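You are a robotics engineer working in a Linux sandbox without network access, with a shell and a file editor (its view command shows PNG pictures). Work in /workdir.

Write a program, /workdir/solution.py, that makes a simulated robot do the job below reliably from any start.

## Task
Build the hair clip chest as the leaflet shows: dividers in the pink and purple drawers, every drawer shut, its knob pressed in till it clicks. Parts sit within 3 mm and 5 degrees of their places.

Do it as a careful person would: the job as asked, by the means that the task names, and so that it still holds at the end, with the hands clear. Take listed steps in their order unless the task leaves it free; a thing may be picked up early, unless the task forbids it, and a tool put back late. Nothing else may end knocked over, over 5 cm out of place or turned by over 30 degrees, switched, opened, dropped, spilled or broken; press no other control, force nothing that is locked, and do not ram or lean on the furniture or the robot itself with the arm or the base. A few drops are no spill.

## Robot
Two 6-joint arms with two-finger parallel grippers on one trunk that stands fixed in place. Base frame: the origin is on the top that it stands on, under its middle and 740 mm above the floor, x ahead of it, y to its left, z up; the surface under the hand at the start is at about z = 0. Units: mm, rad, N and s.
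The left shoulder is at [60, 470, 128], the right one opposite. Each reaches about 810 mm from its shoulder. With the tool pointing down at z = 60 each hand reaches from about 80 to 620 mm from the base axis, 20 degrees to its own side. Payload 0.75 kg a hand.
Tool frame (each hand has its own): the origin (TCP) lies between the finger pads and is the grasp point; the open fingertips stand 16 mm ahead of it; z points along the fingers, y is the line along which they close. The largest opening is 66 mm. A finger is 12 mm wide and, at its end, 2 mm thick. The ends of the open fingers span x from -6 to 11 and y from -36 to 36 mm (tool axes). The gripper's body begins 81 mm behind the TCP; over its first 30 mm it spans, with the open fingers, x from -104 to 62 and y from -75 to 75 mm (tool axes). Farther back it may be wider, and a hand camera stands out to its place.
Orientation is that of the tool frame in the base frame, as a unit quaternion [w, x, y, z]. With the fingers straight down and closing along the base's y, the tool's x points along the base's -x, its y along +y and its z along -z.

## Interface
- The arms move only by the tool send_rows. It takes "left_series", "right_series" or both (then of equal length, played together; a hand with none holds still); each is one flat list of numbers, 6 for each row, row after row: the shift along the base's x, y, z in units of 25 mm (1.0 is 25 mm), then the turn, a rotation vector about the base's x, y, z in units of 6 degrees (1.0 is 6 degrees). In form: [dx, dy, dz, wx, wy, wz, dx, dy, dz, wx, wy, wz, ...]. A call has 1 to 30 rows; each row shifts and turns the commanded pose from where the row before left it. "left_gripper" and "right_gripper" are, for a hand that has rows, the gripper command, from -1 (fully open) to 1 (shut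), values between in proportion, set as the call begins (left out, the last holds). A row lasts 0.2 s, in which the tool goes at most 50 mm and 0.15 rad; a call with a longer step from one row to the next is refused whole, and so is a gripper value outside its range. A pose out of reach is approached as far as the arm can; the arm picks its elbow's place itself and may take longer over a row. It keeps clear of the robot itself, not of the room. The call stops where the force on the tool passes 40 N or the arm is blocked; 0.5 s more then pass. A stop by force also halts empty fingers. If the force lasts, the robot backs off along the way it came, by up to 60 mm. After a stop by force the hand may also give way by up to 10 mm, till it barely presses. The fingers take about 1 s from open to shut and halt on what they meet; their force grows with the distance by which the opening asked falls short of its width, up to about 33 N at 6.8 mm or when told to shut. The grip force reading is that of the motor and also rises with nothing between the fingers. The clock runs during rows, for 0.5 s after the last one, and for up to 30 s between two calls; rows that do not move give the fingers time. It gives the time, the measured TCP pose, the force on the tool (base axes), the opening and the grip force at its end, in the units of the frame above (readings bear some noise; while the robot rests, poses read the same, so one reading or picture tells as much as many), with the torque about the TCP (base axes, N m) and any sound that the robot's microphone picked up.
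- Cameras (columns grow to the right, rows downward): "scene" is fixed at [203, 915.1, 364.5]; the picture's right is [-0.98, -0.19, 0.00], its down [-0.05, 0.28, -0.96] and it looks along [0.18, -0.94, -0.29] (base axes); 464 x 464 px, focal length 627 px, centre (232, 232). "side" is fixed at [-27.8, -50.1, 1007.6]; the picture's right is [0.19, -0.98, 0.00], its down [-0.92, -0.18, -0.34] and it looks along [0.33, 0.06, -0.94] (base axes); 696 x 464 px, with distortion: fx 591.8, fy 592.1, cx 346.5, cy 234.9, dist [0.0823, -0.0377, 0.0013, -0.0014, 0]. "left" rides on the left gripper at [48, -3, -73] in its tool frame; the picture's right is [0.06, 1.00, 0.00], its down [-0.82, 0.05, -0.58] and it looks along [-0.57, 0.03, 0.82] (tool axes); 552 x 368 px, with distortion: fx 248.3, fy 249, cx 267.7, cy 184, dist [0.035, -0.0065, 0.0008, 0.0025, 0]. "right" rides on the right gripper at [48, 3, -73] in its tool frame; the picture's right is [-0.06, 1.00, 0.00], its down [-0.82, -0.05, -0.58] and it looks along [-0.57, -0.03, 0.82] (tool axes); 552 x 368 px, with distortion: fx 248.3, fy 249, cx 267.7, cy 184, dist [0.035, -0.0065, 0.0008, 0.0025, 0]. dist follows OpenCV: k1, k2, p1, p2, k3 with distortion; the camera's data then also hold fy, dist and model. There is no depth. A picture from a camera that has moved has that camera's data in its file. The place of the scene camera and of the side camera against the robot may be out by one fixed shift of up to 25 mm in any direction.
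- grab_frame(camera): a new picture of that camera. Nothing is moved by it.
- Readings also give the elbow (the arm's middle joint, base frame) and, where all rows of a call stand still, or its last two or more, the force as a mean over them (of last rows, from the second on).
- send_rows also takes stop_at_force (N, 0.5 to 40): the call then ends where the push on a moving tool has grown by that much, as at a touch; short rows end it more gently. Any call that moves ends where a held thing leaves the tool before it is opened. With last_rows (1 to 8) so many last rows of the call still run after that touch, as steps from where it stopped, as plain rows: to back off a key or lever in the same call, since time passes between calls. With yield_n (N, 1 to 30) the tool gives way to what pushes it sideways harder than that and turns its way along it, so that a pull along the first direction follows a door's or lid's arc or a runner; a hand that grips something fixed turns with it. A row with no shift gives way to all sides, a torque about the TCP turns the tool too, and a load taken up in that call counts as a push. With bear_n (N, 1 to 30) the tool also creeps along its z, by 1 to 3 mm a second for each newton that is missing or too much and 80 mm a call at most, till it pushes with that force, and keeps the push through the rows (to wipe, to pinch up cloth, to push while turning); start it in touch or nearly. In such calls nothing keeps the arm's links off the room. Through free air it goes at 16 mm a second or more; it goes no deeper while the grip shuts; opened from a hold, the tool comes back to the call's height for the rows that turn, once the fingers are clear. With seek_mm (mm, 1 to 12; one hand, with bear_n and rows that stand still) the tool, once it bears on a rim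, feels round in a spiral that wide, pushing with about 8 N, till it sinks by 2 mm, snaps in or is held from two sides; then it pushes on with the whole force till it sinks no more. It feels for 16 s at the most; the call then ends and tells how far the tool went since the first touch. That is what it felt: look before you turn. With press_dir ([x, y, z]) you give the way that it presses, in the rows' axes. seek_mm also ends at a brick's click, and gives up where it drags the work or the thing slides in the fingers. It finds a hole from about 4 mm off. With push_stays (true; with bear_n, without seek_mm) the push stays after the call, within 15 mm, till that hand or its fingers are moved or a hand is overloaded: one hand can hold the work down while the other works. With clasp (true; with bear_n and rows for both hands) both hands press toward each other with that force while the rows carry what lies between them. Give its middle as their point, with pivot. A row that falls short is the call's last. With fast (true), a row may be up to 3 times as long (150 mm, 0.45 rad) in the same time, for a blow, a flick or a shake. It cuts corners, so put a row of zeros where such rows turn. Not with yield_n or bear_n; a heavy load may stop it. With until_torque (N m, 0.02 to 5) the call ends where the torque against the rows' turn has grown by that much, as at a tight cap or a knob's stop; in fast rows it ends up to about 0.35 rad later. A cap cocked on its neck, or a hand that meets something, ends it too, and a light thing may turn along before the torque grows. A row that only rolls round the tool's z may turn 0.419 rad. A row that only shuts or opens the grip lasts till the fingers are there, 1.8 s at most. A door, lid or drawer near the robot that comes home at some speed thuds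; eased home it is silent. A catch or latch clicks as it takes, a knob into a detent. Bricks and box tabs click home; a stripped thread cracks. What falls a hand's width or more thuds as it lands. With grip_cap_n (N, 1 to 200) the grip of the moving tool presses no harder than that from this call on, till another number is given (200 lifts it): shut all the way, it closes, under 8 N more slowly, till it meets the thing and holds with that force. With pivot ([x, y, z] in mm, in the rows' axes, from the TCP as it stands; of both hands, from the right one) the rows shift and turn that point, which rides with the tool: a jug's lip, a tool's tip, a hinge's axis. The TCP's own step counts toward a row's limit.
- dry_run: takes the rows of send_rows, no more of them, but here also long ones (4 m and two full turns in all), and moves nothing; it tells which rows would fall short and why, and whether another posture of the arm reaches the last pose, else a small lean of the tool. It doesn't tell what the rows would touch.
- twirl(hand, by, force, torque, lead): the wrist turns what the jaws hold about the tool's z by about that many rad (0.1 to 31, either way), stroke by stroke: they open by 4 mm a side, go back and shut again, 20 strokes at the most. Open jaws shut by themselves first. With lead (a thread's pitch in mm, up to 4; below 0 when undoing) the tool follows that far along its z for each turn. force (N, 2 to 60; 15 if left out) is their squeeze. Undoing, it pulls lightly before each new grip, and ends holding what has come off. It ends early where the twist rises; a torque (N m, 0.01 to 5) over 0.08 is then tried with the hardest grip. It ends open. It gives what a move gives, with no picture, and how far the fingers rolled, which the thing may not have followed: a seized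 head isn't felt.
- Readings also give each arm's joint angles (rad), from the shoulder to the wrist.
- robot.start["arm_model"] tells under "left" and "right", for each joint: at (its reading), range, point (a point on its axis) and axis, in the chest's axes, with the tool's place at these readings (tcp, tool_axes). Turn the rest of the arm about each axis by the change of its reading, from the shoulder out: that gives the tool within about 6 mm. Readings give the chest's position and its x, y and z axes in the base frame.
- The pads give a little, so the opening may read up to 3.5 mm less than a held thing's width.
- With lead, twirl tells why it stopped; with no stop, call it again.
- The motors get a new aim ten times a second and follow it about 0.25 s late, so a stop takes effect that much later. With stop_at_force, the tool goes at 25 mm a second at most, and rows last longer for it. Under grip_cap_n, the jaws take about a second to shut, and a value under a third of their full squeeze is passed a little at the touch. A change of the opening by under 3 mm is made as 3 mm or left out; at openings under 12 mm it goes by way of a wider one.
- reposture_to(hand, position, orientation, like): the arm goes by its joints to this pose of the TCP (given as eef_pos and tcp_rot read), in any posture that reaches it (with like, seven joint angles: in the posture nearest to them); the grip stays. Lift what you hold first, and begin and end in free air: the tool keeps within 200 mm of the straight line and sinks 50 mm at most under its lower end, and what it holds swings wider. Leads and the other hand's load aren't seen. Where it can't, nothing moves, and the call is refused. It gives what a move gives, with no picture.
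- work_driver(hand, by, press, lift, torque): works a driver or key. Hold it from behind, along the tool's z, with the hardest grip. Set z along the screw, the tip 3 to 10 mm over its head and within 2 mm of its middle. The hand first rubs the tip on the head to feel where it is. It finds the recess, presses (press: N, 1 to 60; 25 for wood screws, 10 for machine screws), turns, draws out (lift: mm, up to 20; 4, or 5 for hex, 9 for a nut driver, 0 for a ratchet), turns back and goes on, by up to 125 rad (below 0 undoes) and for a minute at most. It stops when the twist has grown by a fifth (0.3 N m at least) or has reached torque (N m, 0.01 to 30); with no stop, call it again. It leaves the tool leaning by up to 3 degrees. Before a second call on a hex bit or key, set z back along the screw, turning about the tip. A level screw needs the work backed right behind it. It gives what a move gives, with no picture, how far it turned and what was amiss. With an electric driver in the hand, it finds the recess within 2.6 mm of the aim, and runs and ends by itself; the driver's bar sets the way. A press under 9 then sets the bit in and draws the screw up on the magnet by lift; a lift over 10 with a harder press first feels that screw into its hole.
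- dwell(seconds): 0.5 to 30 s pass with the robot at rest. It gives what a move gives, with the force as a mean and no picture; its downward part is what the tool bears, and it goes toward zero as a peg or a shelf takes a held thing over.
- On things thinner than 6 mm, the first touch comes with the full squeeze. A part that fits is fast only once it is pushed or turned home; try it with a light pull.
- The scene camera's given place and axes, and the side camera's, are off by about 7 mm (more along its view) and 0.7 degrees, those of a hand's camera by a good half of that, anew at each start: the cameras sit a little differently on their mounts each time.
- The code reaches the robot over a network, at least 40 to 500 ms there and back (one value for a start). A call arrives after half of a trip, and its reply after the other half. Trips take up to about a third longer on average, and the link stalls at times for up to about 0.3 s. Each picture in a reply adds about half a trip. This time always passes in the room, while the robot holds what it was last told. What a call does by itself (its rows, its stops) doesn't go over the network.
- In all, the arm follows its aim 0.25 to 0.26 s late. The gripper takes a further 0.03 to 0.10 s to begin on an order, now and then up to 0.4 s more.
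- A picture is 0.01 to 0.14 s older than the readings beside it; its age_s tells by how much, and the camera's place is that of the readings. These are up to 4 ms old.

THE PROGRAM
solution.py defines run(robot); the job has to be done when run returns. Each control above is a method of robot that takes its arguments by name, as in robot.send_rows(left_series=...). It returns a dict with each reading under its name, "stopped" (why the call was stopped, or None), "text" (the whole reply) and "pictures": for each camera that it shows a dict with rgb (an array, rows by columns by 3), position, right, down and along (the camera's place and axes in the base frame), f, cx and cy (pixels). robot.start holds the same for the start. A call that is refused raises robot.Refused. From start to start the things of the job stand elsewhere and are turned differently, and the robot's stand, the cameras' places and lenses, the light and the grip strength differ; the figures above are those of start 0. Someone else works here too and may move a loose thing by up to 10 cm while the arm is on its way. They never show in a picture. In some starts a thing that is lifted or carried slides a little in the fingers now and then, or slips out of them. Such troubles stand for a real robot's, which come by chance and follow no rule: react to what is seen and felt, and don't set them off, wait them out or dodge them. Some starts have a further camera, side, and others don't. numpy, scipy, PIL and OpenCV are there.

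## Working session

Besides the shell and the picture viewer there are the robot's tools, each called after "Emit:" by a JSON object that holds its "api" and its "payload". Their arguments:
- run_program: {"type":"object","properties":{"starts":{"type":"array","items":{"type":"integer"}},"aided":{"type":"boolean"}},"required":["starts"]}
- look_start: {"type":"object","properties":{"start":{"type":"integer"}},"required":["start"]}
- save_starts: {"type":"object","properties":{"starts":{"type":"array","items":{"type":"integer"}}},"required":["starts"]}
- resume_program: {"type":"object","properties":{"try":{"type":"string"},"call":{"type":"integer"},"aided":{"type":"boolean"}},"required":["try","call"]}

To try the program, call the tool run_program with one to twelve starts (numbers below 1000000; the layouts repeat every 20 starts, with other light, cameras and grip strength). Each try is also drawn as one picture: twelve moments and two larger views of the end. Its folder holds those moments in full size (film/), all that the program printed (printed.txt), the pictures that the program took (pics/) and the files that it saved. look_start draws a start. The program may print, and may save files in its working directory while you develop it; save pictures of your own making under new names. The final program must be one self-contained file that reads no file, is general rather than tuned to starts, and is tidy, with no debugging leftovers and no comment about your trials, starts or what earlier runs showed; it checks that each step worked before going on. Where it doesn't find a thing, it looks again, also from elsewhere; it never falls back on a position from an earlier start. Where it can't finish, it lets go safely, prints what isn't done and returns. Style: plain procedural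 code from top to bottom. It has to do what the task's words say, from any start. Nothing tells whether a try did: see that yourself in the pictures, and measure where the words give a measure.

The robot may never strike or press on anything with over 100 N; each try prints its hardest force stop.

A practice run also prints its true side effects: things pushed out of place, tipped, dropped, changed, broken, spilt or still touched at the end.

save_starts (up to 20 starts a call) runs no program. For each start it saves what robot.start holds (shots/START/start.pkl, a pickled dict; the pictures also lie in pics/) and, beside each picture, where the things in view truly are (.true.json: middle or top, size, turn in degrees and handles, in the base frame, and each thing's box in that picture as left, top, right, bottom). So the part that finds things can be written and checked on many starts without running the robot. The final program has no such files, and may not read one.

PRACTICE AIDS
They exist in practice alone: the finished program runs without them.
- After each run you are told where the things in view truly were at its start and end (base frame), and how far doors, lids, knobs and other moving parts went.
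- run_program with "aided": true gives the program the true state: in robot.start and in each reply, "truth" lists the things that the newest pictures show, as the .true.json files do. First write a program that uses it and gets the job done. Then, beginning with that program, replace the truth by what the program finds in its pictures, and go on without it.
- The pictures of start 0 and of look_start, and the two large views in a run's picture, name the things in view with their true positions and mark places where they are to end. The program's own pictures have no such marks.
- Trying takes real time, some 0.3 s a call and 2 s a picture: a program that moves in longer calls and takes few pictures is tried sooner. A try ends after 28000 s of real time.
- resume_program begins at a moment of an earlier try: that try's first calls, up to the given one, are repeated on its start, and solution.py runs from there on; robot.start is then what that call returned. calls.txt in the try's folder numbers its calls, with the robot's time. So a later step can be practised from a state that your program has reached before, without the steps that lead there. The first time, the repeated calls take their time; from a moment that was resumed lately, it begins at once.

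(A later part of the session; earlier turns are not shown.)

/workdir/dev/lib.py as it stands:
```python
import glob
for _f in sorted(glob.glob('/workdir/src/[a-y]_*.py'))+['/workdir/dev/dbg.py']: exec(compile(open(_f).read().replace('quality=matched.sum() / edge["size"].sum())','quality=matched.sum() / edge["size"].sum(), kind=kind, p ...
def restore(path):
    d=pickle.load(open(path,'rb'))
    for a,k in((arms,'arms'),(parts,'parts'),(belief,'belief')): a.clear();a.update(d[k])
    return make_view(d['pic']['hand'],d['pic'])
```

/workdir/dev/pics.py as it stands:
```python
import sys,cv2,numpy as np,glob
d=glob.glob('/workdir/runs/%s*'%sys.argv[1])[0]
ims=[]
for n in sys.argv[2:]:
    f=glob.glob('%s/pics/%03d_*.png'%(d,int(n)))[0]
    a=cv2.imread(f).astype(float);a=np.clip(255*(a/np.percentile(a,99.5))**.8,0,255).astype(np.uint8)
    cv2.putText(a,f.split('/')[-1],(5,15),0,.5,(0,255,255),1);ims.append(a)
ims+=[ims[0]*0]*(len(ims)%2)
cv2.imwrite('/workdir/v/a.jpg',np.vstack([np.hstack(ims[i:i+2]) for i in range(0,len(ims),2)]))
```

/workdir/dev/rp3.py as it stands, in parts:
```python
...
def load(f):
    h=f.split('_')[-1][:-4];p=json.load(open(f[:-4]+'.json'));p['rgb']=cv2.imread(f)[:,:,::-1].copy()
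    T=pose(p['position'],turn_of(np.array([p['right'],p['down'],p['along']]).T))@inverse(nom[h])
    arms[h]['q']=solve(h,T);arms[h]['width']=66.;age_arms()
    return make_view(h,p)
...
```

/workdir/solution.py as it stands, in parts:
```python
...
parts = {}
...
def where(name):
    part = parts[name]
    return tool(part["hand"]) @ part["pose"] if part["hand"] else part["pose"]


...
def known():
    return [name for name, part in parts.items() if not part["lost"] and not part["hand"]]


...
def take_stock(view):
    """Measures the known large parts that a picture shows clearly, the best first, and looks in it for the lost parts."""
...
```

Emit:
{"api": "run_program", "payload": {"starts": [209,211,225,226,227,228,229,230,231,232,233,234]}}

```text
start 209: the program ran to its end; ended at 1481 s after 822 calls; force stops 0; side effects: none; picture: runs/071_start209/film.png
truly, at the start (base frame, mm): clip chest base middle [369.0, 22.0, 32.0], turned 36.0 degrees; chest tier middle [306.0, 405.0, 27.0], turned -1.0 degrees; chest tier middle [439.0, 385.0, 27.0], turned -90.0 degrees; chest top middle [454.0, 228.0, 22.0], turned -90.0 degrees; purple chest drawer middle [422.0, -247.0, 21.0], turned -85.0 degrees; white drawer divider middle [366.0, 283.0, 19.0], turned 0.0 degrees; purple chest drawer middle [295.0, -171.0, 21.0], turned -85.0 degrees; white drawer divider middle [366.0, 248.0, 19.0], turned 0.0 degrees; green chest drawer middle [309.0, -343.0, 21.0], turned -85.0 degrees; green chest drawer middle [414.0, -161.0, 21.0], turned -85.0 degrees; pink chest drawer middle [302.0, -257.0, 21.0], turned -85.0 degrees; white drawer divider middle [366.0, 213.0, 19.0], turned 0.0 degrees; pink chest drawer middle [429.0, -333.0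, 21.0], turned -85.0 degrees; white drawer divider middle [366.0, 178.0, 19.0], turned 0.0 degrees; drawer knob middle [322.0, 314.0, 12.0], turned 32.0 degrees; drawer knob middle [289.0, 320.0, 12.0], turned 68.0 degrees
truly, at the end (base frame, mm): clip chest base middle [338.0, -6.0, 32.0], turned -90.0 degrees; chest tier middle [338.0, -6.0, 80.0], turned -90.0 degrees; chest tier middle [338.0, -5.0, 119.0], turned -89.0 degrees; chest top middle [337.0, -5.0, 153.0], turned -89.0 degrees; purple chest drawer middle [336.0, -37.0, 39.0], turned -90.0 degrees; white drawer divider middle [339.0, -36.0, 118.0], turned 91.0 degrees; purple chest drawer middle [335.0, 26.0, 39.0], turned -89.0 degrees; white drawer divider middle [338.0, 27.0, 118.0], turned 91.0 degrees; green chest drawer middle [336.0, -37.0, 78.0], turned -89.0 degrees; green chest drawer middle [336.0, 25.0, 78.0], turned -90.0 degrees; pink chest drawer middle [335.0, 27.0, 117.0], turned -89.0 degrees; white drawer divider middle [338.0, 26.0, 40.0], turned -89.0 degrees; pink chest drawer middle [336.0, -37.0, 117.0], turned -89.0 degrees; white drawer divider middle [339.0, -37.0, 40.0], turned -90.0 degrees; drawer knob middle [284.0, -37.0, 117.0], turned -90.0 degrees; drawer knob middle [283.0, 26.0, 117.0], turned -89.0 degrees
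Trouble: divider 4 can't be lined up
Trouble: divider 3 can't be lined up

start 211: the program ran to its end; ended at 219 s after 84 calls; force stops 0; side effects: none; picture: runs/071_start211/film.png
truly, at the start (base frame, mm): clip chest base middle [338.0, 28.0, 32.0], turned -96.0 degrees; chest tier middle [257.0, 385.0, 27.0], turned -90.0 degrees; chest tier middle [389.0, 385.0, 27.0], turned -90.0 degrees; chest top middle [404.0, 228.0, 22.0], turned -90.0 degrees; purple chest drawer middle [381.0, -267.0, 21.0], turned -87.0 degrees; white drawer divider middle [316.0, 283.0, 19.0], turned 0.0 degrees; purple chest drawer middle [257.0, -188.0, 21.0], turned -87.0 degrees; white drawer divider middle [316.0, 248.0, 19.0], turned 0.0 degrees; green chest drawer middle [266.0, -360.0, 21.0], turned -87.0 degrees; green chest drawer middle [376.0, -182.0, 21.0], turned -87.0 degrees; pink chest drawer middle [261.0, -274.0, 21.0], turned -87.0 degrees; white drawer divider middle [316.0, 213.0, 19.0], turned 0.0 degrees; pink chest drawer middle [386.0, -353.0, 21.0], turned -87.0 degrees; white drawer divider middle [316.0, 178.0, 19.0], turned 0.0 degrees; drawer knob middle [225.0, 270.0, 16.0], turned 90.0 degrees; drawer knob middle [225.0, 230.0, 16.0], turned 90.0 degrees
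truly, at the end (base frame, mm): clip chest base middle [338.0, 28.0, 32.0], turned -96.0 degrees; chest tier middle [340.0, 407.0, 29.0], turned -90.0 degrees; chest tier middle [441.0, 392.0, 27.0], turned -97.0 degrees; chest top middle [418.0, 256.0, 22.0], turned -97.0 degrees; purple chest drawer middle [381.0, -267.0, 21.0], turned -87.0 degrees; white drawer divider middle [338.0, 321.0, 19.0], turned -7.0 degrees; purple chest drawer middle [257.0, -188.0, 21.0], turned -87.0 degrees; white drawer divider middle [333.0, 286.0, 19.0], turned -7.0 degrees; green chest drawer middle [266.0, -360.0, 21.0], turned -87.0 degrees; green chest drawer middle [376.0, -182.0, 21.0], turned -87.0 degrees; pink chest drawer middle [261.0, -274.0, 21.0], turned -87.0 degrees; white drawer divider middle [329.0, 252.0, 19.0], turned -7.0 degrees; pink chest drawer middle [386.0, -353.0, 21.0], turned -87.0 degrees; white drawer divider middle [325.0, 217.0, 19.0], turned -7.0 degrees; drawer knob middle [246.0, 319.0, 16.0], turned 83.0 degrees; drawer knob middle [241.0, 279.0, 16.0], turned 83.0 degrees
Trouble: purple 1 is out of reach
Trouble: purple 1 is out of reach
Trouble: purple 1 is out of reach
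Trouble: purple 1 is out of reach
Trouble: purple 1 is out of reach
Not done: purple drawers, their dividers, first tier, green drawers, second tier, pink drawers, their dividers, top, knobs

start 225: the program ran to its end; ended at 1453 s after 774 calls; force stops 0; side effects: none; picture: runs/071_start225/film.png
truly, at the start (base frame, mm): clip chest base middle [362.0, 29.0, 32.0], turned -142.0 degrees; chest tier middle [307.0, 385.0, 27.0], turned -90.0 degrees; chest tier middle [439.0, 385.0, 27.0], turned -90.0 degrees; chest top middle [454.0, 228.0, 22.0], turned -90.0 degrees; purple chest drawer middle [434.0, -249.0, 21.0], turned -87.0 degrees; white drawer divider middle [366.0, 283.0, 19.0], turned 0.0 degrees; purple chest drawer middle [309.0, -170.0, 21.0], turned -87.0 degrees; white drawer divider middle [366.0, 248.0, 19.0], turned 0.0 degrees; green chest drawer middle [319.0, -342.0, 21.0], turned -87.0 degrees; green chest drawer middle [429.0, -163.0, 21.0], turned -87.0 degrees; pink chest drawer middle [314.0, -256.0, 21.0], turned -87.0 degrees; white drawer divider middle [366.0, 213.0, 19.0], turned 0.0 degrees; pink chest drawer middle [439.0, -335.0, 21.0], turned -87.0 degrees; white drawer divider middle [366.0, 178.0, 19.0], turned 0.0 degrees; drawer knob middle [275.0, 270.0, 16.0], turned 90.0 degrees; drawer knob middle [275.0, 230.0, 16.0], turned 90.0 degrees
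truly, at the end (base frame, mm): clip chest base middle [353.0, 0.0, 32.0], turned -90.0 degrees; chest tier middle [352.0, 0.0, 80.0], turned -90.0 degrees; chest tier middle [352.0, 0.0, 119.0], turned -90.0 degrees; chest top middle [352.0, 0.0, 153.0], turned -90.0 degrees; purple chest drawer middle [350.0, -32.0, 39.0], turned -90.0 degrees; white drawer divider middle [353.0, -31.0, 118.0], turned 90.0 degrees; purple chest drawer middle [350.0, 32.0, 39.0], turned -90.0 degrees; white drawer divider middle [353.0, 32.0, 118.0], turned -90.0 degrees; green chest drawer middle [350.0, -31.0, 78.0], turned -90.0 degrees; green chest drawer middle [350.0, 32.0, 78.0], turned -90.0 degrees; pink chest drawer middle [350.0, 32.0, 117.0], turned -90.0 degrees; white drawer divider middle [353.0, -32.0, 40.0], turned 90.0 degrees; pink chest drawer middle [350.0, -31.0, 117.0], turned -90.0 degrees; white drawer divider middle [354.0, 32.0, 40.0], turned 90.0 degrees; drawer knob middle [298.0, -31.0, 117.0], turned 90.0 degrees; drawer knob middle [298.0, -31.0, 78.0], turned -90.0 degrees
Trouble: tier 1 does not go down
Trouble: pink 1 is not where it was

start 226: the program ran to its end; ended at 1292 s after 679 calls; force stops 0; side effects: none; picture: runs/071_start226/film.png
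truly, at the start (base frame, mm): clip chest base middle [395.0, 9.0, 32.0], turned -95.0 degrees; chest tier middle [307.0, 385.0, 27.0], turned -90.0 degrees; chest tier middle [439.0, 385.0, 27.0], turned -90.0 degrees; chest top middle [454.0, 228.0, 22.0], turned -90.0 degrees; purple chest drawer middle [430.0, -241.0, 21.0], turned -92.0 degrees; white drawer divider middle [366.0, 283.0, 19.0], turned 0.0 degrees; purple chest drawer middle [313.0, -152.0, 21.0], turned -92.0 degrees; white drawer divider middle [366.0, 248.0, 19.0], turned 0.0 degrees; green chest drawer middle [308.0, -324.0, 21.0], turned -92.0 degrees; green chest drawer middle [433.0, -155.0, 21.0], turned -92.0 degrees; pink chest drawer middle [311.0, -238.0, 21.0], turned -92.0 degrees; white drawer divider middle [366.0, 213.0, 19.0], turned 0.0 degrees; pink chest drawer middle [428.0, -327.0, 21.0], turned -92.0 degrees; white drawer divider middle [366.0, 178.0, 19.0], turned 0.0 degrees; drawer knob middle [275.0, 270.0, 16.0], turned 90.0 degrees; drawer knob middle [275.0, 230.0, 16.0], turned 90.0 degrees
truly, at the end (base frame, mm): clip chest base middle [348.0, 0.0, 32.0], turned -90.0 degrees; chest tier middle [348.0, 0.0, 80.0], turned -90.0 degrees; chest tier middle [348.0, 1.0, 119.0], turned -90.0 degrees; chest top middle [348.0, 1.0, 153.0], turned -90.0 degrees; purple chest drawer middle [346.0, -31.0, 39.0], turned -90.0 degrees; white drawer divider middle [350.0, -31.0, 118.0], turned -89.0 degrees; purple chest drawer middle [346.0, 32.0, 39.0], turned -90.0 degrees; white drawer divider middle [349.0, 32.0, 118.0], turned -90.0 degrees; green chest drawer middle [346.0, -31.0, 78.0], turned -90.0 degrees; green chest drawer middle [346.0, 33.0, 78.0],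 turned -90.0 degrees; pink chest drawer middle [346.0, 33.0, 117.0], turned -90.0 degrees; white drawer divider middle [349.0, -31.0, 40.0], turned 90.0 degrees; pink chest drawer middle [346.0, -31.0, 117.0], turned -90.0 degrees; white drawer divider middle [349.0, 32.0, 40.0], turned 90.0 degrees; drawer knob middle [294.0, -31.0, 117.0], turned -90.0 degrees; drawer knob middle [294.0, -31.0, 78.0], turned 90.0 degrees
Trouble: stopped in row 7 (right hand): the held thing left the tool; the commanded pose is now the measured one

start 227: the program ran to its end; ended at 1298 s after 703 calls; force stops 0; side effects: none; picture: runs/071_start227/film.png
truly, at the start (base frame, mm): clip chest base middle [382.0, 32.0, 32.0], turned -167.0 degrees; chest tier middle [307.0, 385.0, 27.0], turned -90.0 degrees; chest tier middle [439.0, 385.0, 27.0], turned -90.0 degrees; chest top middle [454.0, 228.0, 22.0], turned -90.0 degrees; purple chest drawer middle [421.0, -236.0, 21.0], turned -91.0 degrees; white drawer divider middle [366.0, 283.0, 19.0], turned 0.0 degrees; purple chest drawer middle [303.0, -148.0, 21.0], turned -91.0 degrees; white drawer divider middle [366.0, 248.0, 19.0], turned 0.0 degrees; green chest drawer middle [300.0, -320.0, 21.0], turned -91.0 degrees; green chest drawer middle [423.0, -150.0, 21.0], turned -91.0 degrees; pink chest drawer middle [301.0, -234.0, 21.0], turned -91.0 degrees; white drawer divider middle [366.0, 213.0, 19.0], turned 0.0 degrees; pink chest drawer middle [420.0, -322.0, 21.0], turned -91.0 degrees; white drawer divider middle [366.0, 178.0, 19.0], turned 0.0 degrees; drawer knob middle [275.0, 270.0, 16.0], turned 90.0 degrees; drawer knob middle [275.0, 230.0, 16.0], turned 90.0 degrees
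truly, at the end (base frame, mm): clip chest base middle [346.0, 6.0, 32.0], turned -90.0 degrees; chest tier middle [347.0, 6.0, 80.0], turned -90.0 degrees; chest tier middle [347.0, 6.0, 119.0], turned -90.0 degrees; chest top middle [347.0, 6.0, 153.0], turned -90.0 degrees; purple chest drawer middle [344.0, -26.0, 39.0], turned -90.0 degrees; white drawer divider middle [347.0, -25.0, 118.0], turned -90.0 degrees; purple chest drawer middle [344.0, 37.0, 39.0], turned -91.0 degrees; white drawer divider middle [348.0, 37.0, 118.0], turned 90.0 degrees; green chest drawer middle [344.0, -26.0, 78.0], turned -91.0 degrees; green chest drawer middle [345.0, 38.0, 78.0], turned -90.0 degrees; pink chest drawer middle [345.0, 38.0, 117.0], turned -90.0 degrees; white drawer divider middle [347.0, -26.0, 40.0], turned -90.0 degrees; pink chest drawer middle [345.0, -25.0, 117.0], turned -90.0 degrees; white drawer divider middle [347.0, 38.0, 40.0], turned -90.0 degrees; drawer knob middle [293.0, -25.0, 117.0], turned -90.0 degrees; drawer knob middle [292.0, -25.0, 78.0], turned 89.0 degrees

start 228: the program ran to its end; ended at 1518 s after 754 calls; force stops 0; side effects: none; picture: runs/071_start228/film.png
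truly, at the start (base frame, mm): clip chest base middle [419.0, 45.0, 32.0], turned -6.0 degrees; chest tier middle [307.0, 385.0, 27.0], turned -90.0 degrees; chest tier middle [439.0, 385.0, 27.0], turned -90.0 degrees; chest top middle [454.0, 228.0, 22.0], turned -90.0 degrees; purple chest drawer middle [430.0, -247.0, 21.0], turned -93.0 degrees; white drawer divider middle [366.0, 283.0, 19.0], turned 0.0 degrees; purple chest drawer middle [314.0, -155.0, 21.0], turned -93.0 degrees; white drawer divider middle [366.0, 248.0, 19.0], turned 0.0 degrees; green chest drawer middle [306.0, -327.0, 21.0], turned -93.0 degrees; green chest drawer middle [434.0, -161.0, 21.0], turned -93.0 degrees; pink chest drawer middle [310.0, -241.0, 21.0], turned -93.0 degrees; white drawer divider middle [366.0, 213.0, 19.0], turned 0.0 degrees; pink chest drawer middle [426.0, -333.0, 21.0], turned -93.0 degrees; white drawer divider middle [366.0, 178.0, 19.0], turned 0.0 degrees; drawer knob middle [275.0, 270.0, 16.0], turned 90.0 degrees; drawer knob middle [275.0, 230.0, 16.0], turned 90.0 degrees
truly, at the end (base frame, mm): clip chest base middle [347.0, 5.0, 32.0], turned -88.0 degrees; chest tier middle [347.0, 5.0, 80.0], turned -88.0 degrees; chest tier middle [346.0, 5.0, 119.0], turned -88.0 degrees; chest top middle [346.0, 5.0, 153.0], turned -88.0 degrees; purple chest drawer middle [346.0, -27.0, 39.0], turned -88.0 degrees; white drawer divider middle [348.0, -27.0, 118.0], turned 92.0 degrees; purple chest drawer middle [344.0, 37.0, 39.0], turned -88.0 degrees; white drawer divider middle [347.0, 37.0, 118.0], turned 91.0 degrees; green chest drawer middle [345.0, -26.0, 78.0], turned -88.0 degrees; green chest drawer middle [344.0, 37.0, 78.0], turned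 -88.0 degrees; pink chest drawer middle [343.0, 37.0, 117.0], turned -88.0 degrees; white drawer divider middle [347.0, 37.0, 40.0], turned 93.0 degrees; pink chest drawer middle [345.0, -26.0, 117.0], turned -88.0 degrees; white drawer divider middle [349.0, -27.0, 40.0], turned 91.0 degrees; drawer knob middle [293.0, -28.0, 117.0], turned 92.0 degrees; drawer knob middle [293.0, -28.0, 78.0], turned -88.0 degrees
Trouble: green 2 has not gone in

start 229: the program ran to its end; ended at 1457 s after 766 calls; force stops 0; side effects: none; picture: runs/071_start229/film.png
truly, at the start (base frame, mm): clip chest base middle [368.0, 22.0, 32.0], turned 36.0 degrees; chest tier middle [305.0, 405.0, 27.0], turned -1.0 degrees; chest tier middle [439.0, 385.0, 27.0], turned -90.0 degrees; chest top middle [454.0, 228.0, 22.0], turned -90.0 degrees; purple chest drawer middle [422.0, -247.0, 21.0], turned -85.0 degrees; white drawer divider middle [366.0, 283.0, 19.0], turned 0.0 degrees; purple chest drawer middle [295.0, -171.0, 21.0], turned -85.0 degrees; white drawer divider middle [366.0, 248.0, 19.0], turned 0.0 degrees; green chest drawer middle [309.0, -343.0, 21.0], turned -85.0 degrees; green chest drawer middle [414.0, -161.0, 21.0], turned -85.0 degrees; pink chest drawer middle [302.0, -257.0, 21.0], turned -85.0 degrees; white drawer divider middle [366.0, 213.0, 19.0], turned 0.0 degrees; pink chest drawer middle [429.0, -332.0, 21.0], turned -85.0 degrees; white drawer divider middle [366.0, 178.0, 19.0], turned 0.0 degrees; drawer knob middle [321.0, 314.0, 12.0], turned 32.0 degrees; drawer knob middle [289.0, 320.0, 12.0], turned 68.0 degrees
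truly, at the end (base frame, mm): clip chest base middle [339.0, -4.0, 32.0], turned -89.0 degrees; chest tier middle [339.0, -4.0, 80.0], turned -89.0 degrees; chest tier middle [339.0, -3.0, 119.0], turned -89.0 degrees; chest top middle [339.0, -3.0, 153.0], turned -89.0 degrees; purple chest drawer middle [336.0, -36.0, 39.0], turned -90.0 degrees; purple chest drawer middle [336.0, 28.0, 39.0], turned -89.0 degrees; green chest drawer middle [337.0, -35.0, 78.0], turned -89.0 degrees; green chest drawer middle [336.0, 28.0, 78.0], turned -89.0 degrees; pink chest drawer middle [336.0, 28.0, 117.0], turned -89.0 degrees; white drawer divider middle [339.0, -35.0, 40.0], turned -89.0 degrees; pink chest drawer middle [337.0, -35.0, 117.0], turned -89.0 degrees; white drawer divider middle [339.0, 29.0, 40.0], turned -89.0 degrees; drawer knob middle [285.0, -36.0, 117.0], turned 91.0 degrees; drawer knob middle [284.0, 27.0, 117.0], turned 91.0 degrees; drawer knob middle [284.0, -36.0, 39.0], turned -90.0 degrees; drawer knob middle [284.0, 28.0, 78.0], turned -89.0 degrees

start 230: the program ran to its end; ended at 1289 s after 676 calls; force stops 0; side effects: none; picture: runs/071_start230/film.png
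truly, at the start (base frame, mm): clip chest base middle [390.0, -69.0, 32.0], turned -167.0 degrees; chest tier middle [307.0, 285.0, 27.0], turned -90.0 degrees; chest tier middle [439.0, 285.0, 27.0], turned -90.0 degrees; chest top middle [454.0, 128.0, 22.0], turned -90.0 degrees; purple chest drawer middle [439.0, -347.0, 21.0], turned -90.0 degrees; white drawer divider middle [366.0, 183.0, 19.0], turned 0.0 degrees; purple chest drawer middle [319.0, -260.0, 21.0], turned -90.0 degrees; white drawer divider middle [366.0, 148.0, 19.0], turned 0.0 degrees; green chest drawer middle [318.0, -432.0, 21.0], turned -90.0 degrees; green chest drawer middle [439.0, -261.0, 21.0], turned -90.0 degrees; pink chest drawer middle [319.0, -346.0, 21.0], turned -90.0 degrees; white drawer divider middle [366.0, 113.0, 19.0], turned 0.0 degrees; pink chest drawer middle [438.0, -433.0, 21.0], turned -90.0 degrees; white drawer divider middle [366.0, 78.0, 19.0], turned 0.0 degrees; drawer knob middle [275.0, 170.0, 16.0], turned 90.0 degrees; drawer knob middle [275.0, 130.0, 16.0], turned 90.0 degrees
truly, at the end (base frame, mm): clip chest base middle [337.0, -51.0, 32.0], turned -105.0 degrees; chest tier middle [337.0, -51.0, 80.0], turned -104.0 degrees; chest tier middle [337.0, -51.0, 119.0], turned -104.0 degrees; chest top middle [337.0, -51.0, 153.0], turned -104.0 degrees; purple chest drawer middle [327.0, -81.0, 39.0], turned -104.0 degrees; white drawer divider middle [329.0, -82.0, 118.0], turned 76.0 degrees; purple chest drawer middle [342.0, -20.0, 39.0], turned -105.0 degrees; white drawer divider middle [345.0, -21.0, 118.0], turned -105.0 degrees; green chest drawer middle [327.0, -81.0, 78.0], turned -104.0 degrees; green chest drawer middle [343.0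, -20.0, 78.0], turned -105.0 degrees; pink chest drawer middle [343.0, -19.0, 117.0], turned -104.0 degrees; white drawer divider middle [330.0, -82.0, 40.0], turned 76.0 degrees; pink chest drawer middle [327.0, -81.0, 117.0], turned -104.0 degrees; white drawer divider middle [345.0, -21.0, 40.0], turned 75.0 degrees; drawer knob middle [276.0, -68.0, 117.0], turned 76.0 degrees; drawer knob middle [276.0, -68.0, 78.0], turned 76.0 degrees

start 231: the program ran to its end; ended at 1708 s after 748 calls; force stops 0; side effects: none; picture: runs/071_start231/film.png
truly, at the start (base frame, mm): clip chest base middle [338.0, 28.0, 32.0], turned -96.0 degrees; chest tier middle [257.0, 385.0, 27.0], turned -90.0 degrees; chest tier middle [389.0, 385.0, 27.0], turned -90.0 degrees; chest top middle [404.0, 228.0, 22.0], turned -90.0 degrees; purple chest drawer middle [381.0, -268.0, 21.0], turned -87.0 degrees; white drawer divider middle [316.0, 283.0, 19.0], turned 0.0 degrees; purple chest drawer middle [256.0, -188.0, 21.0], turned -87.0 degrees; white drawer divider middle [316.0, 248.0, 19.0], turned 0.0 degrees; green chest drawer middle [266.0, -360.0, 21.0], turned -87.0 degrees; green chest drawer middle [376.0, -182.0, 21.0], turned -87.0 degrees; pink chest drawer middle [261.0, -274.0, 21.0], turned -87.0 degrees; white drawer divider middle [316.0, 213.0, 19.0], turned 0.0 degrees; pink chest drawer middle [385.0, -353.0, 21.0], turned -87.0 degrees; white drawer divider middle [316.0, 178.0, 19.0], turned 0.0 degrees; drawer knob middle [225.0, 270.0, 16.0], turned 90.0 degrees; drawer knob middle [225.0, 230.0, 16.0], turned 90.0 degrees
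truly, at the end (base frame, mm): clip chest base middle [343.0, -4.0, 32.0], turned -90.0 degrees; chest tier middle [343.0, -4.0, 119.0], turned -91.0 degrees; chest tier middle [343.0, -4.0, 80.0], turned -90.0 degrees; chest top middle [342.0, -4.0, 153.0], turned -91.0 degrees; purple chest drawer middle [341.0, -35.0, 39.0], turned -90.0 degrees; white drawer divider middle [343.0, -35.0, 118.0], turned 89.0 degrees; purple chest drawer middle [341.0, 28.0, 39.0], turned -90.0 degrees; white drawer divider middle [344.0, 29.0, 118.0], turned -90.0 degrees; green chest drawer middle [341.0, -35.0, 78.0], turned -90.0 degrees; green chest drawer middle [341.0, 28.0, 78.0], turned -90.0 degrees; pink chest drawer middle [341.0, 28.0, 117.0], turned -90.0 degrees; white drawer divider middle [344.0, -35.0, 40.0], turned -90.0 degrees; pink chest drawer middle [340.0, -35.0, 117.0], turned -90.0 degrees; white drawer divider middle [344.0, 29.0, 40.0], turned -90.0 degrees; drawer knob middle [289.0, 28.0, 117.0], turned 90.0 degrees; drawer knob middle [289.0, 28.0, 78.0], turned 90.0 degrees

start 232: the program ran to its end; ended at 1378 s after 700 calls; force stops 0; side effects: none; picture: runs/071_start232/film.png
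truly, at the start (base frame, mm): clip chest base middle [410.0, 34.0, 32.0], turned -172.0 degrees; chest tier middle [307.0, 385.0, 27.0], turned -90.0 degrees; chest tier middle [439.0, 385.0, 27.0], turned -90.0 degrees; chest top middle [454.0, 228.0, 22.0], turned -90.0 degrees; purple chest drawer middle [423.0, -250.0, 21.0], turned -89.0 degrees; white drawer divider middle [366.0, 283.0, 19.0], turned 0.0 degrees; purple chest drawer middle [302.0, -166.0, 21.0], turned -89.0 degrees; white drawer divider middle [366.0, 248.0, 19.0], turned 0.0 degrees; green chest drawer middle [304.0, -338.0, 21.0], turned -89.0 degrees; green chest drawer middle [422.0, -164.0, 21.0], turned -89.0 degrees; pink chest drawer middle [303.0, -252.0, 21.0], turned -89.0 degrees; white drawer divider middle [366.0, 213.0, 19.0], turned 0.0 degrees; pink chest drawer middle [424.0, -336.0, 21.0], turned -89.0 degrees; white drawer divider middle [366.0, 178.0, 19.0], turned 0.0 degrees; drawer knob middle [275.0, 270.0, 16.0], turned 90.0 degrees; drawer knob middle [275.0, 230.0, 16.0], turned 90.0 degrees
truly, at the end (base frame, mm): clip chest base middle [354.0, -1.0, 32.0], turned -90.0 degrees; chest tier middle [354.0, -1.0, 80.0], turned -89.0 degrees; chest tier middle [355.0, -1.0, 119.0], turned -89.0 degrees; chest top middle [354.0, -1.0, 153.0], turned -89.0 degrees; purple chest drawer middle [352.0, -33.0, 39.0], turned -90.0 degrees; white drawer divider middle [356.0, -33.0, 118.0], turned -89.0 degrees; purple chest drawer middle [351.0, 30.0, 39.0], turned -90.0 degrees; white drawer divider middle [355.0, 30.0, 118.0], turned 91.0 degrees; green chest drawer middle [352.0, -32.0, 78.0], turned -89.0 degrees; green chest drawer middle [352.0, 31.0, 78.0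], turned -90.0 degrees; pink chest drawer middle [352.0, 30.0, 117.0], turned -89.0 degrees; white drawer divider middle [355.0, -33.0, 40.0], turned 90.0 degrees; pink chest drawer middle [353.0, -33.0, 117.0], turned -89.0 degrees; white drawer divider middle [355.0, 30.0, 40.0], turned 90.0 degrees; drawer knob middle [301.0, -34.0, 117.0], turned -89.0 degrees; drawer knob middle [300.0, -33.0, 78.0], turned 91.0 degrees

start 233: the program ran to its end; ended at 1326 s after 696 calls; force stops 0; side effects: none; picture: runs/071_start233/film.png
truly, at the start (base frame, mm): clip chest base middle [372.0, 16.0, 32.0], turned 148.0 degrees; chest tier middle [307.0, 385.0, 27.0], turned -90.0 degrees; chest tier middle [439.0, 385.0, 27.0], turned -90.0 degrees; chest top middle [454.0, 228.0, 22.0], turned -90.0 degrees; purple chest drawer middle [423.0, -262.0, 21.0], turned -91.0 degrees; white drawer divider middle [366.0, 283.0, 19.0], turned 0.0 degrees; purple chest drawer middle [305.0, -173.0, 21.0], turned -91.0 degrees; white drawer divider middle [366.0, 248.0, 19.0], turned 0.0 degrees; green chest drawer middle [301.0, -345.0, 21.0], turned -91.0 degrees; green chest drawer middle [425.0, -176.0, 21.0], turned -91.0 degrees; pink chest drawer middle [303.0, -259.0, 21.0], turned -91.0 degrees; white drawer divider middle [366.0, 213.0, 19.0], turned 0.0 degrees; pink chest drawer middle [421.0, -348.0, 21.0], turned -91.0 degrees; white drawer divider middle [366.0, 178.0, 19.0], turned 0.0 degrees; drawer knob middle [275.0, 270.0, 16.0], turned 90.0 degrees; drawer knob middle [275.0, 230.0, 16.0], turned 90.0 degrees
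truly, at the end (base frame, mm): clip chest base middle [346.0, -1.0, 32.0], turned -90.0 degrees; chest tier middle [346.0, -1.0, 80.0], turned -90.0 degrees; chest tier middle [346.0, 0.0, 119.0], turned -90.0 degrees; chest top middle [346.0, 0.0, 153.0], turned -90.0 degrees; purple chest drawer middle [344.0, -32.0, 39.0], turned -90.0 degrees; white drawer divider middle [347.0, -32.0, 118.0], turned -89.0 degrees; purple chest drawer middle [343.0, 31.0, 39.0], turned -89.0 degrees; white drawer divider middle [347.0, 32.0, 118.0], turned 90.0 degrees; green chest drawer middle [344.0, -32.0, 78.0], turned -89.0 degrees; green chest drawer middle [344.0, 31.0, 78.0], turned -90.0 degrees; pink chest drawer middle [344.0, 32.0, 117.0], turned -90.0 degrees; white drawer divider middle [347.0, -33.0, 40.0], turned -90.0 degrees; pink chest drawer middle [344.0, -32.0, 117.0], turned -89.0 degrees; white drawer divider middle [347.0, 31.0, 40.0], turned 91.0 degrees; drawer knob middle [292.0, -33.0, 117.0], turned 91.0 degrees; drawer knob middle [292.0, -33.0, 78.0], turned 91.0 degrees

start 234: the program ran to its end; ended at 1229 s after 664 calls; force stops 0; side effects: none; picture: runs/071_start234/film.png
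truly, at the start (base frame, mm): clip chest base middle [371.0, 3.0, 32.0], turned 179.0 degrees; chest tier middle [307.0, 335.0, 27.0], turned -90.0 degrees; chest tier middle [439.0, 335.0, 27.0], turned -90.0 degrees; chest top middle [454.0, 178.0, 22.0], turned -90.0 degrees; purple chest drawer middle [437.0, -298.0, 21.0], turned -91.0 degrees; white drawer divider middle [366.0, 233.0, 19.0], turned 0.0 degrees; purple chest drawer middle [318.0, -211.0, 21.0], turned -91.0 degrees; white drawer divider middle [366.0, 198.0, 19.0], turned 0.0 degrees; green chest drawer middle [316.0, -383.0, 21.0], turned -91.0 degrees; green chest drawer middle [438.0, -212.0, 21.0], turned -91.0 degrees; pink chest drawer middle [317.0, -297.0, 21.0], turned -91.0 degrees; white drawer divider middle [366.0, 163.0, 19.0], turned 0.0 degrees; pink chest drawer middle [436.0, -384.0, 21.0], turned -91.0 degrees; white drawer divider middle [366.0, 128.0, 19.0], turned 0.0 degrees; drawer knob middle [275.0, 220.0, 16.0], turned 90.0 degrees; drawer knob middle [275.0, 180.0, 16.0], turned 90.0 degrees
truly, at the end (base frame, mm): clip chest base middle [341.0, -22.0, 32.0], turned -96.0 degrees; chest tier middle [340.0, -21.0, 80.0], turned -96.0 degrees; chest tier middle [340.0, -21.0, 119.0], turned -96.0 degrees; chest top middle [339.0, -21.0, 153.0], turned -96.0 degrees; purple chest drawer middle [335.0, -52.0, 39.0], turned -96.0 degrees; white drawer divider middle [337.0, -54.0, 118.0], turned -96.0 degrees; purple chest drawer middle [342.0, 10.0, 39.0], turned -96.0 degrees; white drawer divider middle [344.0, 11.0, 118.0], turned -96.0 degrees; green chest drawer middle [334.0, -52.0, 78.0], turned -96.0 degrees; green chest drawer middle [341.0, 10.0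, 78.0], turned -96.0 degrees; pink chest drawer middle [341.0, 11.0, 117.0], turned -96.0 degrees; white drawer divider middle [338.0, -53.0, 40.0], turned 84.0 degrees; pink chest drawer middle [334.0, -53.0, 117.0], turned -96.0 degrees; white drawer divider middle [344.0, 10.0, 40.0], turned 84.0 degrees; drawer knob middle [282.0, -48.0, 117.0], turned -96.0 degrees; drawer knob middle [283.0, -47.0, 78.0], turned 84.0 degrees
```

```bash
cd /workdir && cmp solution.py final_071.py && cat > dev/rp6.py <<'E'
__name__='x';START=211
exec(open('/workdir/dev/rp3.py').read())
P='/workdir/runs/071_start211/pics/'
def show(f): print(os.path.basename(f),{n:tuple(int(v) for v in where(n)[:3,3].round(0)) for n in known() if parts[n]['kind'] in('base','tier','top')},len(known()))
log=lambda *a:print(*a) if any(k in a[0] for k in('top','tier','base')) else None
for f in sorted(glob.glob(P+'*.png'))[4:10]: take_stock(load(f));show(f)
E
python3 dev/rp6.py | tail -n +4 | cut -c1-170; for r in 047 059 065 067 071; do ls -d runs/${r}_* | sed 's/.*start//' | sort -n | tr '\n' ' '; echo; done; ls runs/*/0006.pkl | cut -d/ -f2 | sed 's/_start/:/' | tr '\n' ' '
```

```text
    [1 l] tier 1 s-1 q0.90 n125 chi0 [ 0.06 -2.09  1.02  0.13  0.04  0.2 ]
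    [1 l] top s-1 q0.76 n34 chi1212 [ 33.83  -4.7  -83.99  -0.39   0.52   0.01]
008_left.png {'tier 1': (389, 381, 5)} 9
    [2 l] top s-1 q0.96 n55 chi1 [-0.01  0.13  0.31 -0.18  0.23 -0.  ]
011_left.png {'tier 1': (387, 382, 5), 'top': (400, 226, 4)} 12
    [3 l] base s-1 q0.83 n150 chi1 [ 0.01 -0.    0.01 -0.42 -0.14  0.  ]
014_left.png {'base': (335, 26, 0), 'tier 1': (389, 382, 5), 'top': (402, 225, 4)} 13
    [4 r] base s0 q0.86 n158 chi1 [ 9.98  1.5  -4.26 -1.16 -1.36  1.52]
018_right.png {'base': (342, 32, 0), 'tier 1': (389, 388, 5), 'top': (405, 231, 4)} 15
021_right.png {'base': (342, 32, 0), 'tier 1': (389, 388, 5), 'top': (405, 232, 4)} 18
024_right.png {'base': (341, 32, 0), 'tier 1': (389, 387, 5), 'top': (405, 231, 4)} 19
121 124 127 129 130 131 133 134 135 136 138 139 
160 161 162 163 164 165 166 167 168 169 170 171 
190 191 192 193 194 195 196 197 198 199 200 201 
191 202 203 204 205 206 207 208 209 211 222 224 
209 211 225 226 227 228 229 230 231 232 233 234 
027:0 027:9 029:0 029:10 029:17 029:9 035:21 035:22 035:23 035:31 035:34 035:37 036:21 036:22 036:23 036:31 036:34 036:37 037:40 037:44 037:47 037:48 037:49 037:50 037:51 037:53 037:56 037:57 041:61 041:62 041:63 041:65 041:66 041:68 041:69 041:72 041:74 041:75 041:78 041:79 042:80 042:81 042:84 042:87 042:89 042:90 042:91 042:93 042:95 042:96 042:97 042:98 046:100 046:101 046:102 046:103 046:105 046:106 046:108 046:109 046:110 046:112 046:115 046:117 049:0 049:1 049:2 049:3 049:4 049:5 050:0 050:2 050:3 050:4 050:5 051:0 051:2 051:3 051:4 056:0 056:1 056:2 056:3 056:4 057:2 057:5 057:8 058:144 058:149 058:150 058:151 058:153 058:158 060:162 060:164 062:162 062:164 063:162 063:164 064:172 064:173 064:174 064:175 064:176 064:177 064:178 064:179 064:181 064:182 064:184 064:189 
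```

Emit:
{"api": "save_starts", "payload": {"starts": [162,190,192,193,194,195,196,197,198,199,200,201,202,203,204,205,206,207,208,171]}}

```text
shots/162: start.pkl, pics/000_scene.true.json, pics/000_right.true.json, pics/000_left.true.json, pics/000_side.true.json
shots/190: start.pkl, pics/000_scene.true.json, pics/000_right.true.json, pics/000_left.true.json, pics/000_side.true.json
shots/192: start.pkl, pics/000_scene.true.json, pics/000_right.true.json, pics/000_left.true.json, pics/000_side.true.json
shots/193: start.pkl, pics/000_scene.true.json, pics/000_right.true.json, pics/000_left.true.json, pics/000_side.true.json
shots/194: start.pkl, pics/000_scene.true.json, pics/000_right.true.json, pics/000_left.true.json, pics/000_side.true.json
shots/195: start.pkl, pics/000_scene.true.json, pics/000_right.true.json, pics/000_left.true.json, pics/000_side.true.json
shots/196: start.pkl, pics/000_scene.true.json, pics/000_right.true.json, pics/000_left.true.json, pics/000_side.true.json
shots/197: start.pkl, pics/000_scene.true.json, pics/000_right.true.json, pics/000_left.true.json, pics/000_side.true.json
shots/198: start.pkl, pics/000_scene.true.json, pics/000_right.true.json, pics/000_left.true.json, pics/000_side.true.json
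shots/199: start.pkl, pics/000_scene.true.json, pics/000_right.true.json, pics/000_left.true.json, pics/000_side.true.json
shots/200: start.pkl, pics/000_scene.true.json, pics/000_right.true.json, pics/000_left.true.json, pics/000_side.true.json
shots/201: start.pkl, pics/000_scene.true.json, pics/000_right.true.json, pics/000_left.true.json, pics/000_side.true.json
shots/202: start.pkl, pics/000_scene.true.json, pics/000_right.true.json, pics/000_left.true.json, pics/000_side.true.json
shots/203: start.pkl, pics/000_scene.true.json, pics/000_right.true.json, pics/000_left.true.json, pics/000_side.true.json
shots/204: start.pkl, pics/000_scene.true.json, pics/000_right.true.json, pics/000_left.true.json, pics/000_side.true.json
shots/205: start.pkl, pics/000_scene.true.json, pics/000_right.true.json, pics/000_left.true.json, pics/000_side.true.json
shots/206: start.pkl, pics/000_scene.true.json, pics/000_right.true.json, pics/000_left.true.json, pics/000_side.true.json
shots/207: start.pkl, pics/000_scene.true.json, pics/000_right.true.json, pics/000_left.true.json, pics/000_side.true.json
shots/208: start.pkl, pics/000_scene.true.json, pics/000_right.true.json, pics/000_left.true.json, pics/000_side.true.json
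shots/171: start.pkl, pics/000_scene.true.json, pics/000_right.true.json, pics/000_left.true.json, pics/000_side.true.json
```

Emit:
{"api": "save_starts", "payload": {"starts": [222,224,225,226,227,228,229,230,231,232,233,234]}}

```text
shots/222: start.pkl, pics/000_scene.true.json, pics/000_right.true.json, pics/000_left.true.json, pics/000_side.true.json
shots/224: start.pkl, pics/000_scene.true.json, pics/000_right.true.json, pics/000_left.true.json, pics/000_side.true.json
shots/225: start.pkl, pics/000_scene.true.json, pics/000_right.true.json, pics/000_left.true.json, pics/000_side.true.json
shots/226: start.pkl, pics/000_scene.true.json, pics/000_right.true.json, pics/000_left.true.json, pics/000_side.true.json
shots/227: start.pkl, pics/000_scene.true.json, pics/000_right.true.json, pics/000_left.true.json, pics/000_side.true.json
shots/228: start.pkl, pics/000_scene.true.json, pics/000_right.true.json, pics/000_left.true.json, pics/000_side.true.json
shots/229: start.pkl, pics/000_scene.true.json, pics/000_right.true.json, pics/000_left.true.json, pics/000_side.true.json
shots/230: start.pkl, pics/000_scene.true.json, pics/000_right.true.json, pics/000_left.true.json, pics/000_side.true.json
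shots/231: start.pkl, pics/000_scene.true.json, pics/000_right.true.json, pics/000_left.true.json, pics/000_side.true.json
shots/232: start.pkl, pics/000_scene.true.json, pics/000_right.true.json, pics/000_left.true.json, pics/000_side.true.json
shots/233: start.pkl, pics/000_scene.true.json, pics/000_right.true.json, pics/000_left.true.json, pics/000_side.true.json
shots/234: start.pkl, pics/000_scene.true.json, pics/000_right.true.json, pics/000_left.true.json, pics/000_side.true.json
```

```bash
cd /workdir && python3 - <<'E'
import json,glob,os,numpy as np
for f in sorted(glob.glob('runs/071_start211/pics/*.json'))[4:]:
    p=json.load(open(f));print(os.path.basename(f)[:-5],np.array(p['position']).round().astype(int).tolist(),end='; ')
E
n=$(ls runs/071_start211/pics/*.png | sed -n '5p;11p;12p;13p' | xargs -n1 basename | cut -d_ -f1 | sed 's/^0*//'); python3 dev/pics.py 071_start211 $n; echo; sed -n '/^def chest_spot/,/^def place_base/p' src/g_steps.py; python3 -c "
import json;d=json.load(open('shots/211/pics/000_side.true.json'));print(str(d)[:500])"
```

```text
008_left [269, 368, 317]; 011_left [272, 212, 319]; 014_left [197, 51, 292]; 018_right [194, -59, 300]; 021_right [270, -216, 318]; 024_right [269, -365, 320]; 028_left [73, 377, 286]; 033_right [200, 91, 150]; 037_left [206, 384, 181]; 041_left [210, 381, 139]; 055_left [251, 401, 304]; 058_left [241, 400, 313]; 060_left [69, 394, 276]; 063_left [306, 401, 317]; 067_left [270, 367, 309]; 069_left [238, 402, 326]; 073_right [193, -191, 242]; 080_right [192, -189, 240]; 087_right [192, -188, 240]; 095_right [191, -189, 239]; 102_right [192, -188, 240]; 
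def chest_spot():
    """Where both arms reach the chest, clear of the trays on either side, and the middle of the lane between those."""
    y = where("base")[1, 3]
    spans = [np.array(bounds(parts[name]["kind"], where(name)))[:, 1] for name in known() if name != "base"]
    # The second nearest part on each side counts, so that one false sighting does no harm.
    right = sorted([y - 200] * 2 + [high for _, high in spans if high < y])[-2]
    left = sorted([y + 200] * 2 + [low for low, _ in spans if low > y])[1]
    y = min(max(0, right + 115), left - 133)
    return shift(346 + 0.22 * min(y, 0), y) @ spin(Z, -90 + 0.28 * min(y, 0)), (left + right) / 2


def base_route(hand, G, share):
    """The base's poses on the way to its spot. It makes a share of its turn in the lane, the way that the wrist can."""
    start, (spot, lane) = where("base"), chest_spot()
    ends = [solve(hand, T @ G) for T in (start, spot)]
    turn = 0.0
    if share == 1 and ends[0] is not None and ends[1] is not None:
        turn = np.degrees(ends[0][5] - ends[1][5]) * jacobian(hand, ends[0])[1][5, 5]
    turn = share * (turn + wrap(heading(spot) - heading(start) - turn))
    stops = [(lane, f) for f in (0, 1 / 3, 2 / 3, 1)] + [(spot[1, 3], 1)]
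    route = [shift(spot[0, 3], y, start[2, 3] + 6) @ spin(Z, heading(start) + turn * f) for y, f in stops]
    return [start, shift(z=6) @ start] + route


def plan_base():
    """The hand, the grasp and the share of the turn that take the base toward its spot with least strain."""
    plans = []
    for G, cost in GRIPS["base"][0]:
        for hand in arms if not cramped(where("base") @ G, "base") else ():
            for share in (1, 0.5, 0):
                route = base_route(hand, G, share)
                poses = [T @ G for T in route] + [route[0] @ G @ shift(z=-65), shift(z=70) @ route[-1] @ G]
                plans.append((cost + 3 * (1 - share) + strain(hand, *poses) / 3, hand, G, share))
    best = min(plans, key=lambda plan: plan[0], default=[np.inf])
    if best[0] == np.inf:
        raise Trouble("the base is out of reach")
    return best[1:]


def slide_base(robot, hand, G, share):
    """Takes the base by its middle wall and leads it just over the table."""
    pick(robot, hand, "base", G, *GRIPS["base"][1:])
    route = base_route(hand, inverse(parts["base"]["pose"]), share)
    table = route[0][2, 3]
    try:
        press(robot, hand, *[holding("base", T) for T in route], pace=12)
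        beyond = pose(np.clip(route[-1][:3, 3] - where("base")[:3, 3], -15, 15) * (X + Y)) @ route[-1]
        press(robot, hand, holding("base", route[-1]), holding("base", beyond), pace=5)
        press(robot, hand, holding("base", beyond), shift(z=table - where("base")[2, 3]) @ tool(hand), pace=5)
        log('  base', offset("base", route[-1]), share, hand)
    finally:
        put("base", shift(*where("base")[:2, 3], table) @ spin(Z, heading(where("base"))),
            sigmas(np.array([3, 3, 1]), np.array([0.3, 0.3, 2])))
        set_grip(robot, hand, 40)
        move(robot, hand, shift(z=70) @ tool(hand))
    find(robot, hand, "base")


def place_base(robot):
{'time_s': 0.0, 'things': [{'name': 'clip chest base', 'centre': [338.0, 28.0, 32.0], 'size': [156.0, 118.0, 63.0], 'yaw': -96.0, 'tilt': 0, 'foot_top_z': [0.0, 63.0], 'box': [278, 167, 367, 230]}, {'name': 'chest tier', 'centre': [257.0, 385.0, 27.0], 'size': [136.0, 100.0, 45.0], 'yaw': -90.0, 'tilt': 0, 'foot_top_z': [4.0, 49.0], 'box': [79, 158, 174, 211]}, {'name': 'chest tier', 'centre': [389.0, 385.0, 27.0], 'size': [136.0, 100.0, 45.0], 'yaw': -90.0, 'tilt': 0, 'foot_top_z': [4.0, 49.0],
```

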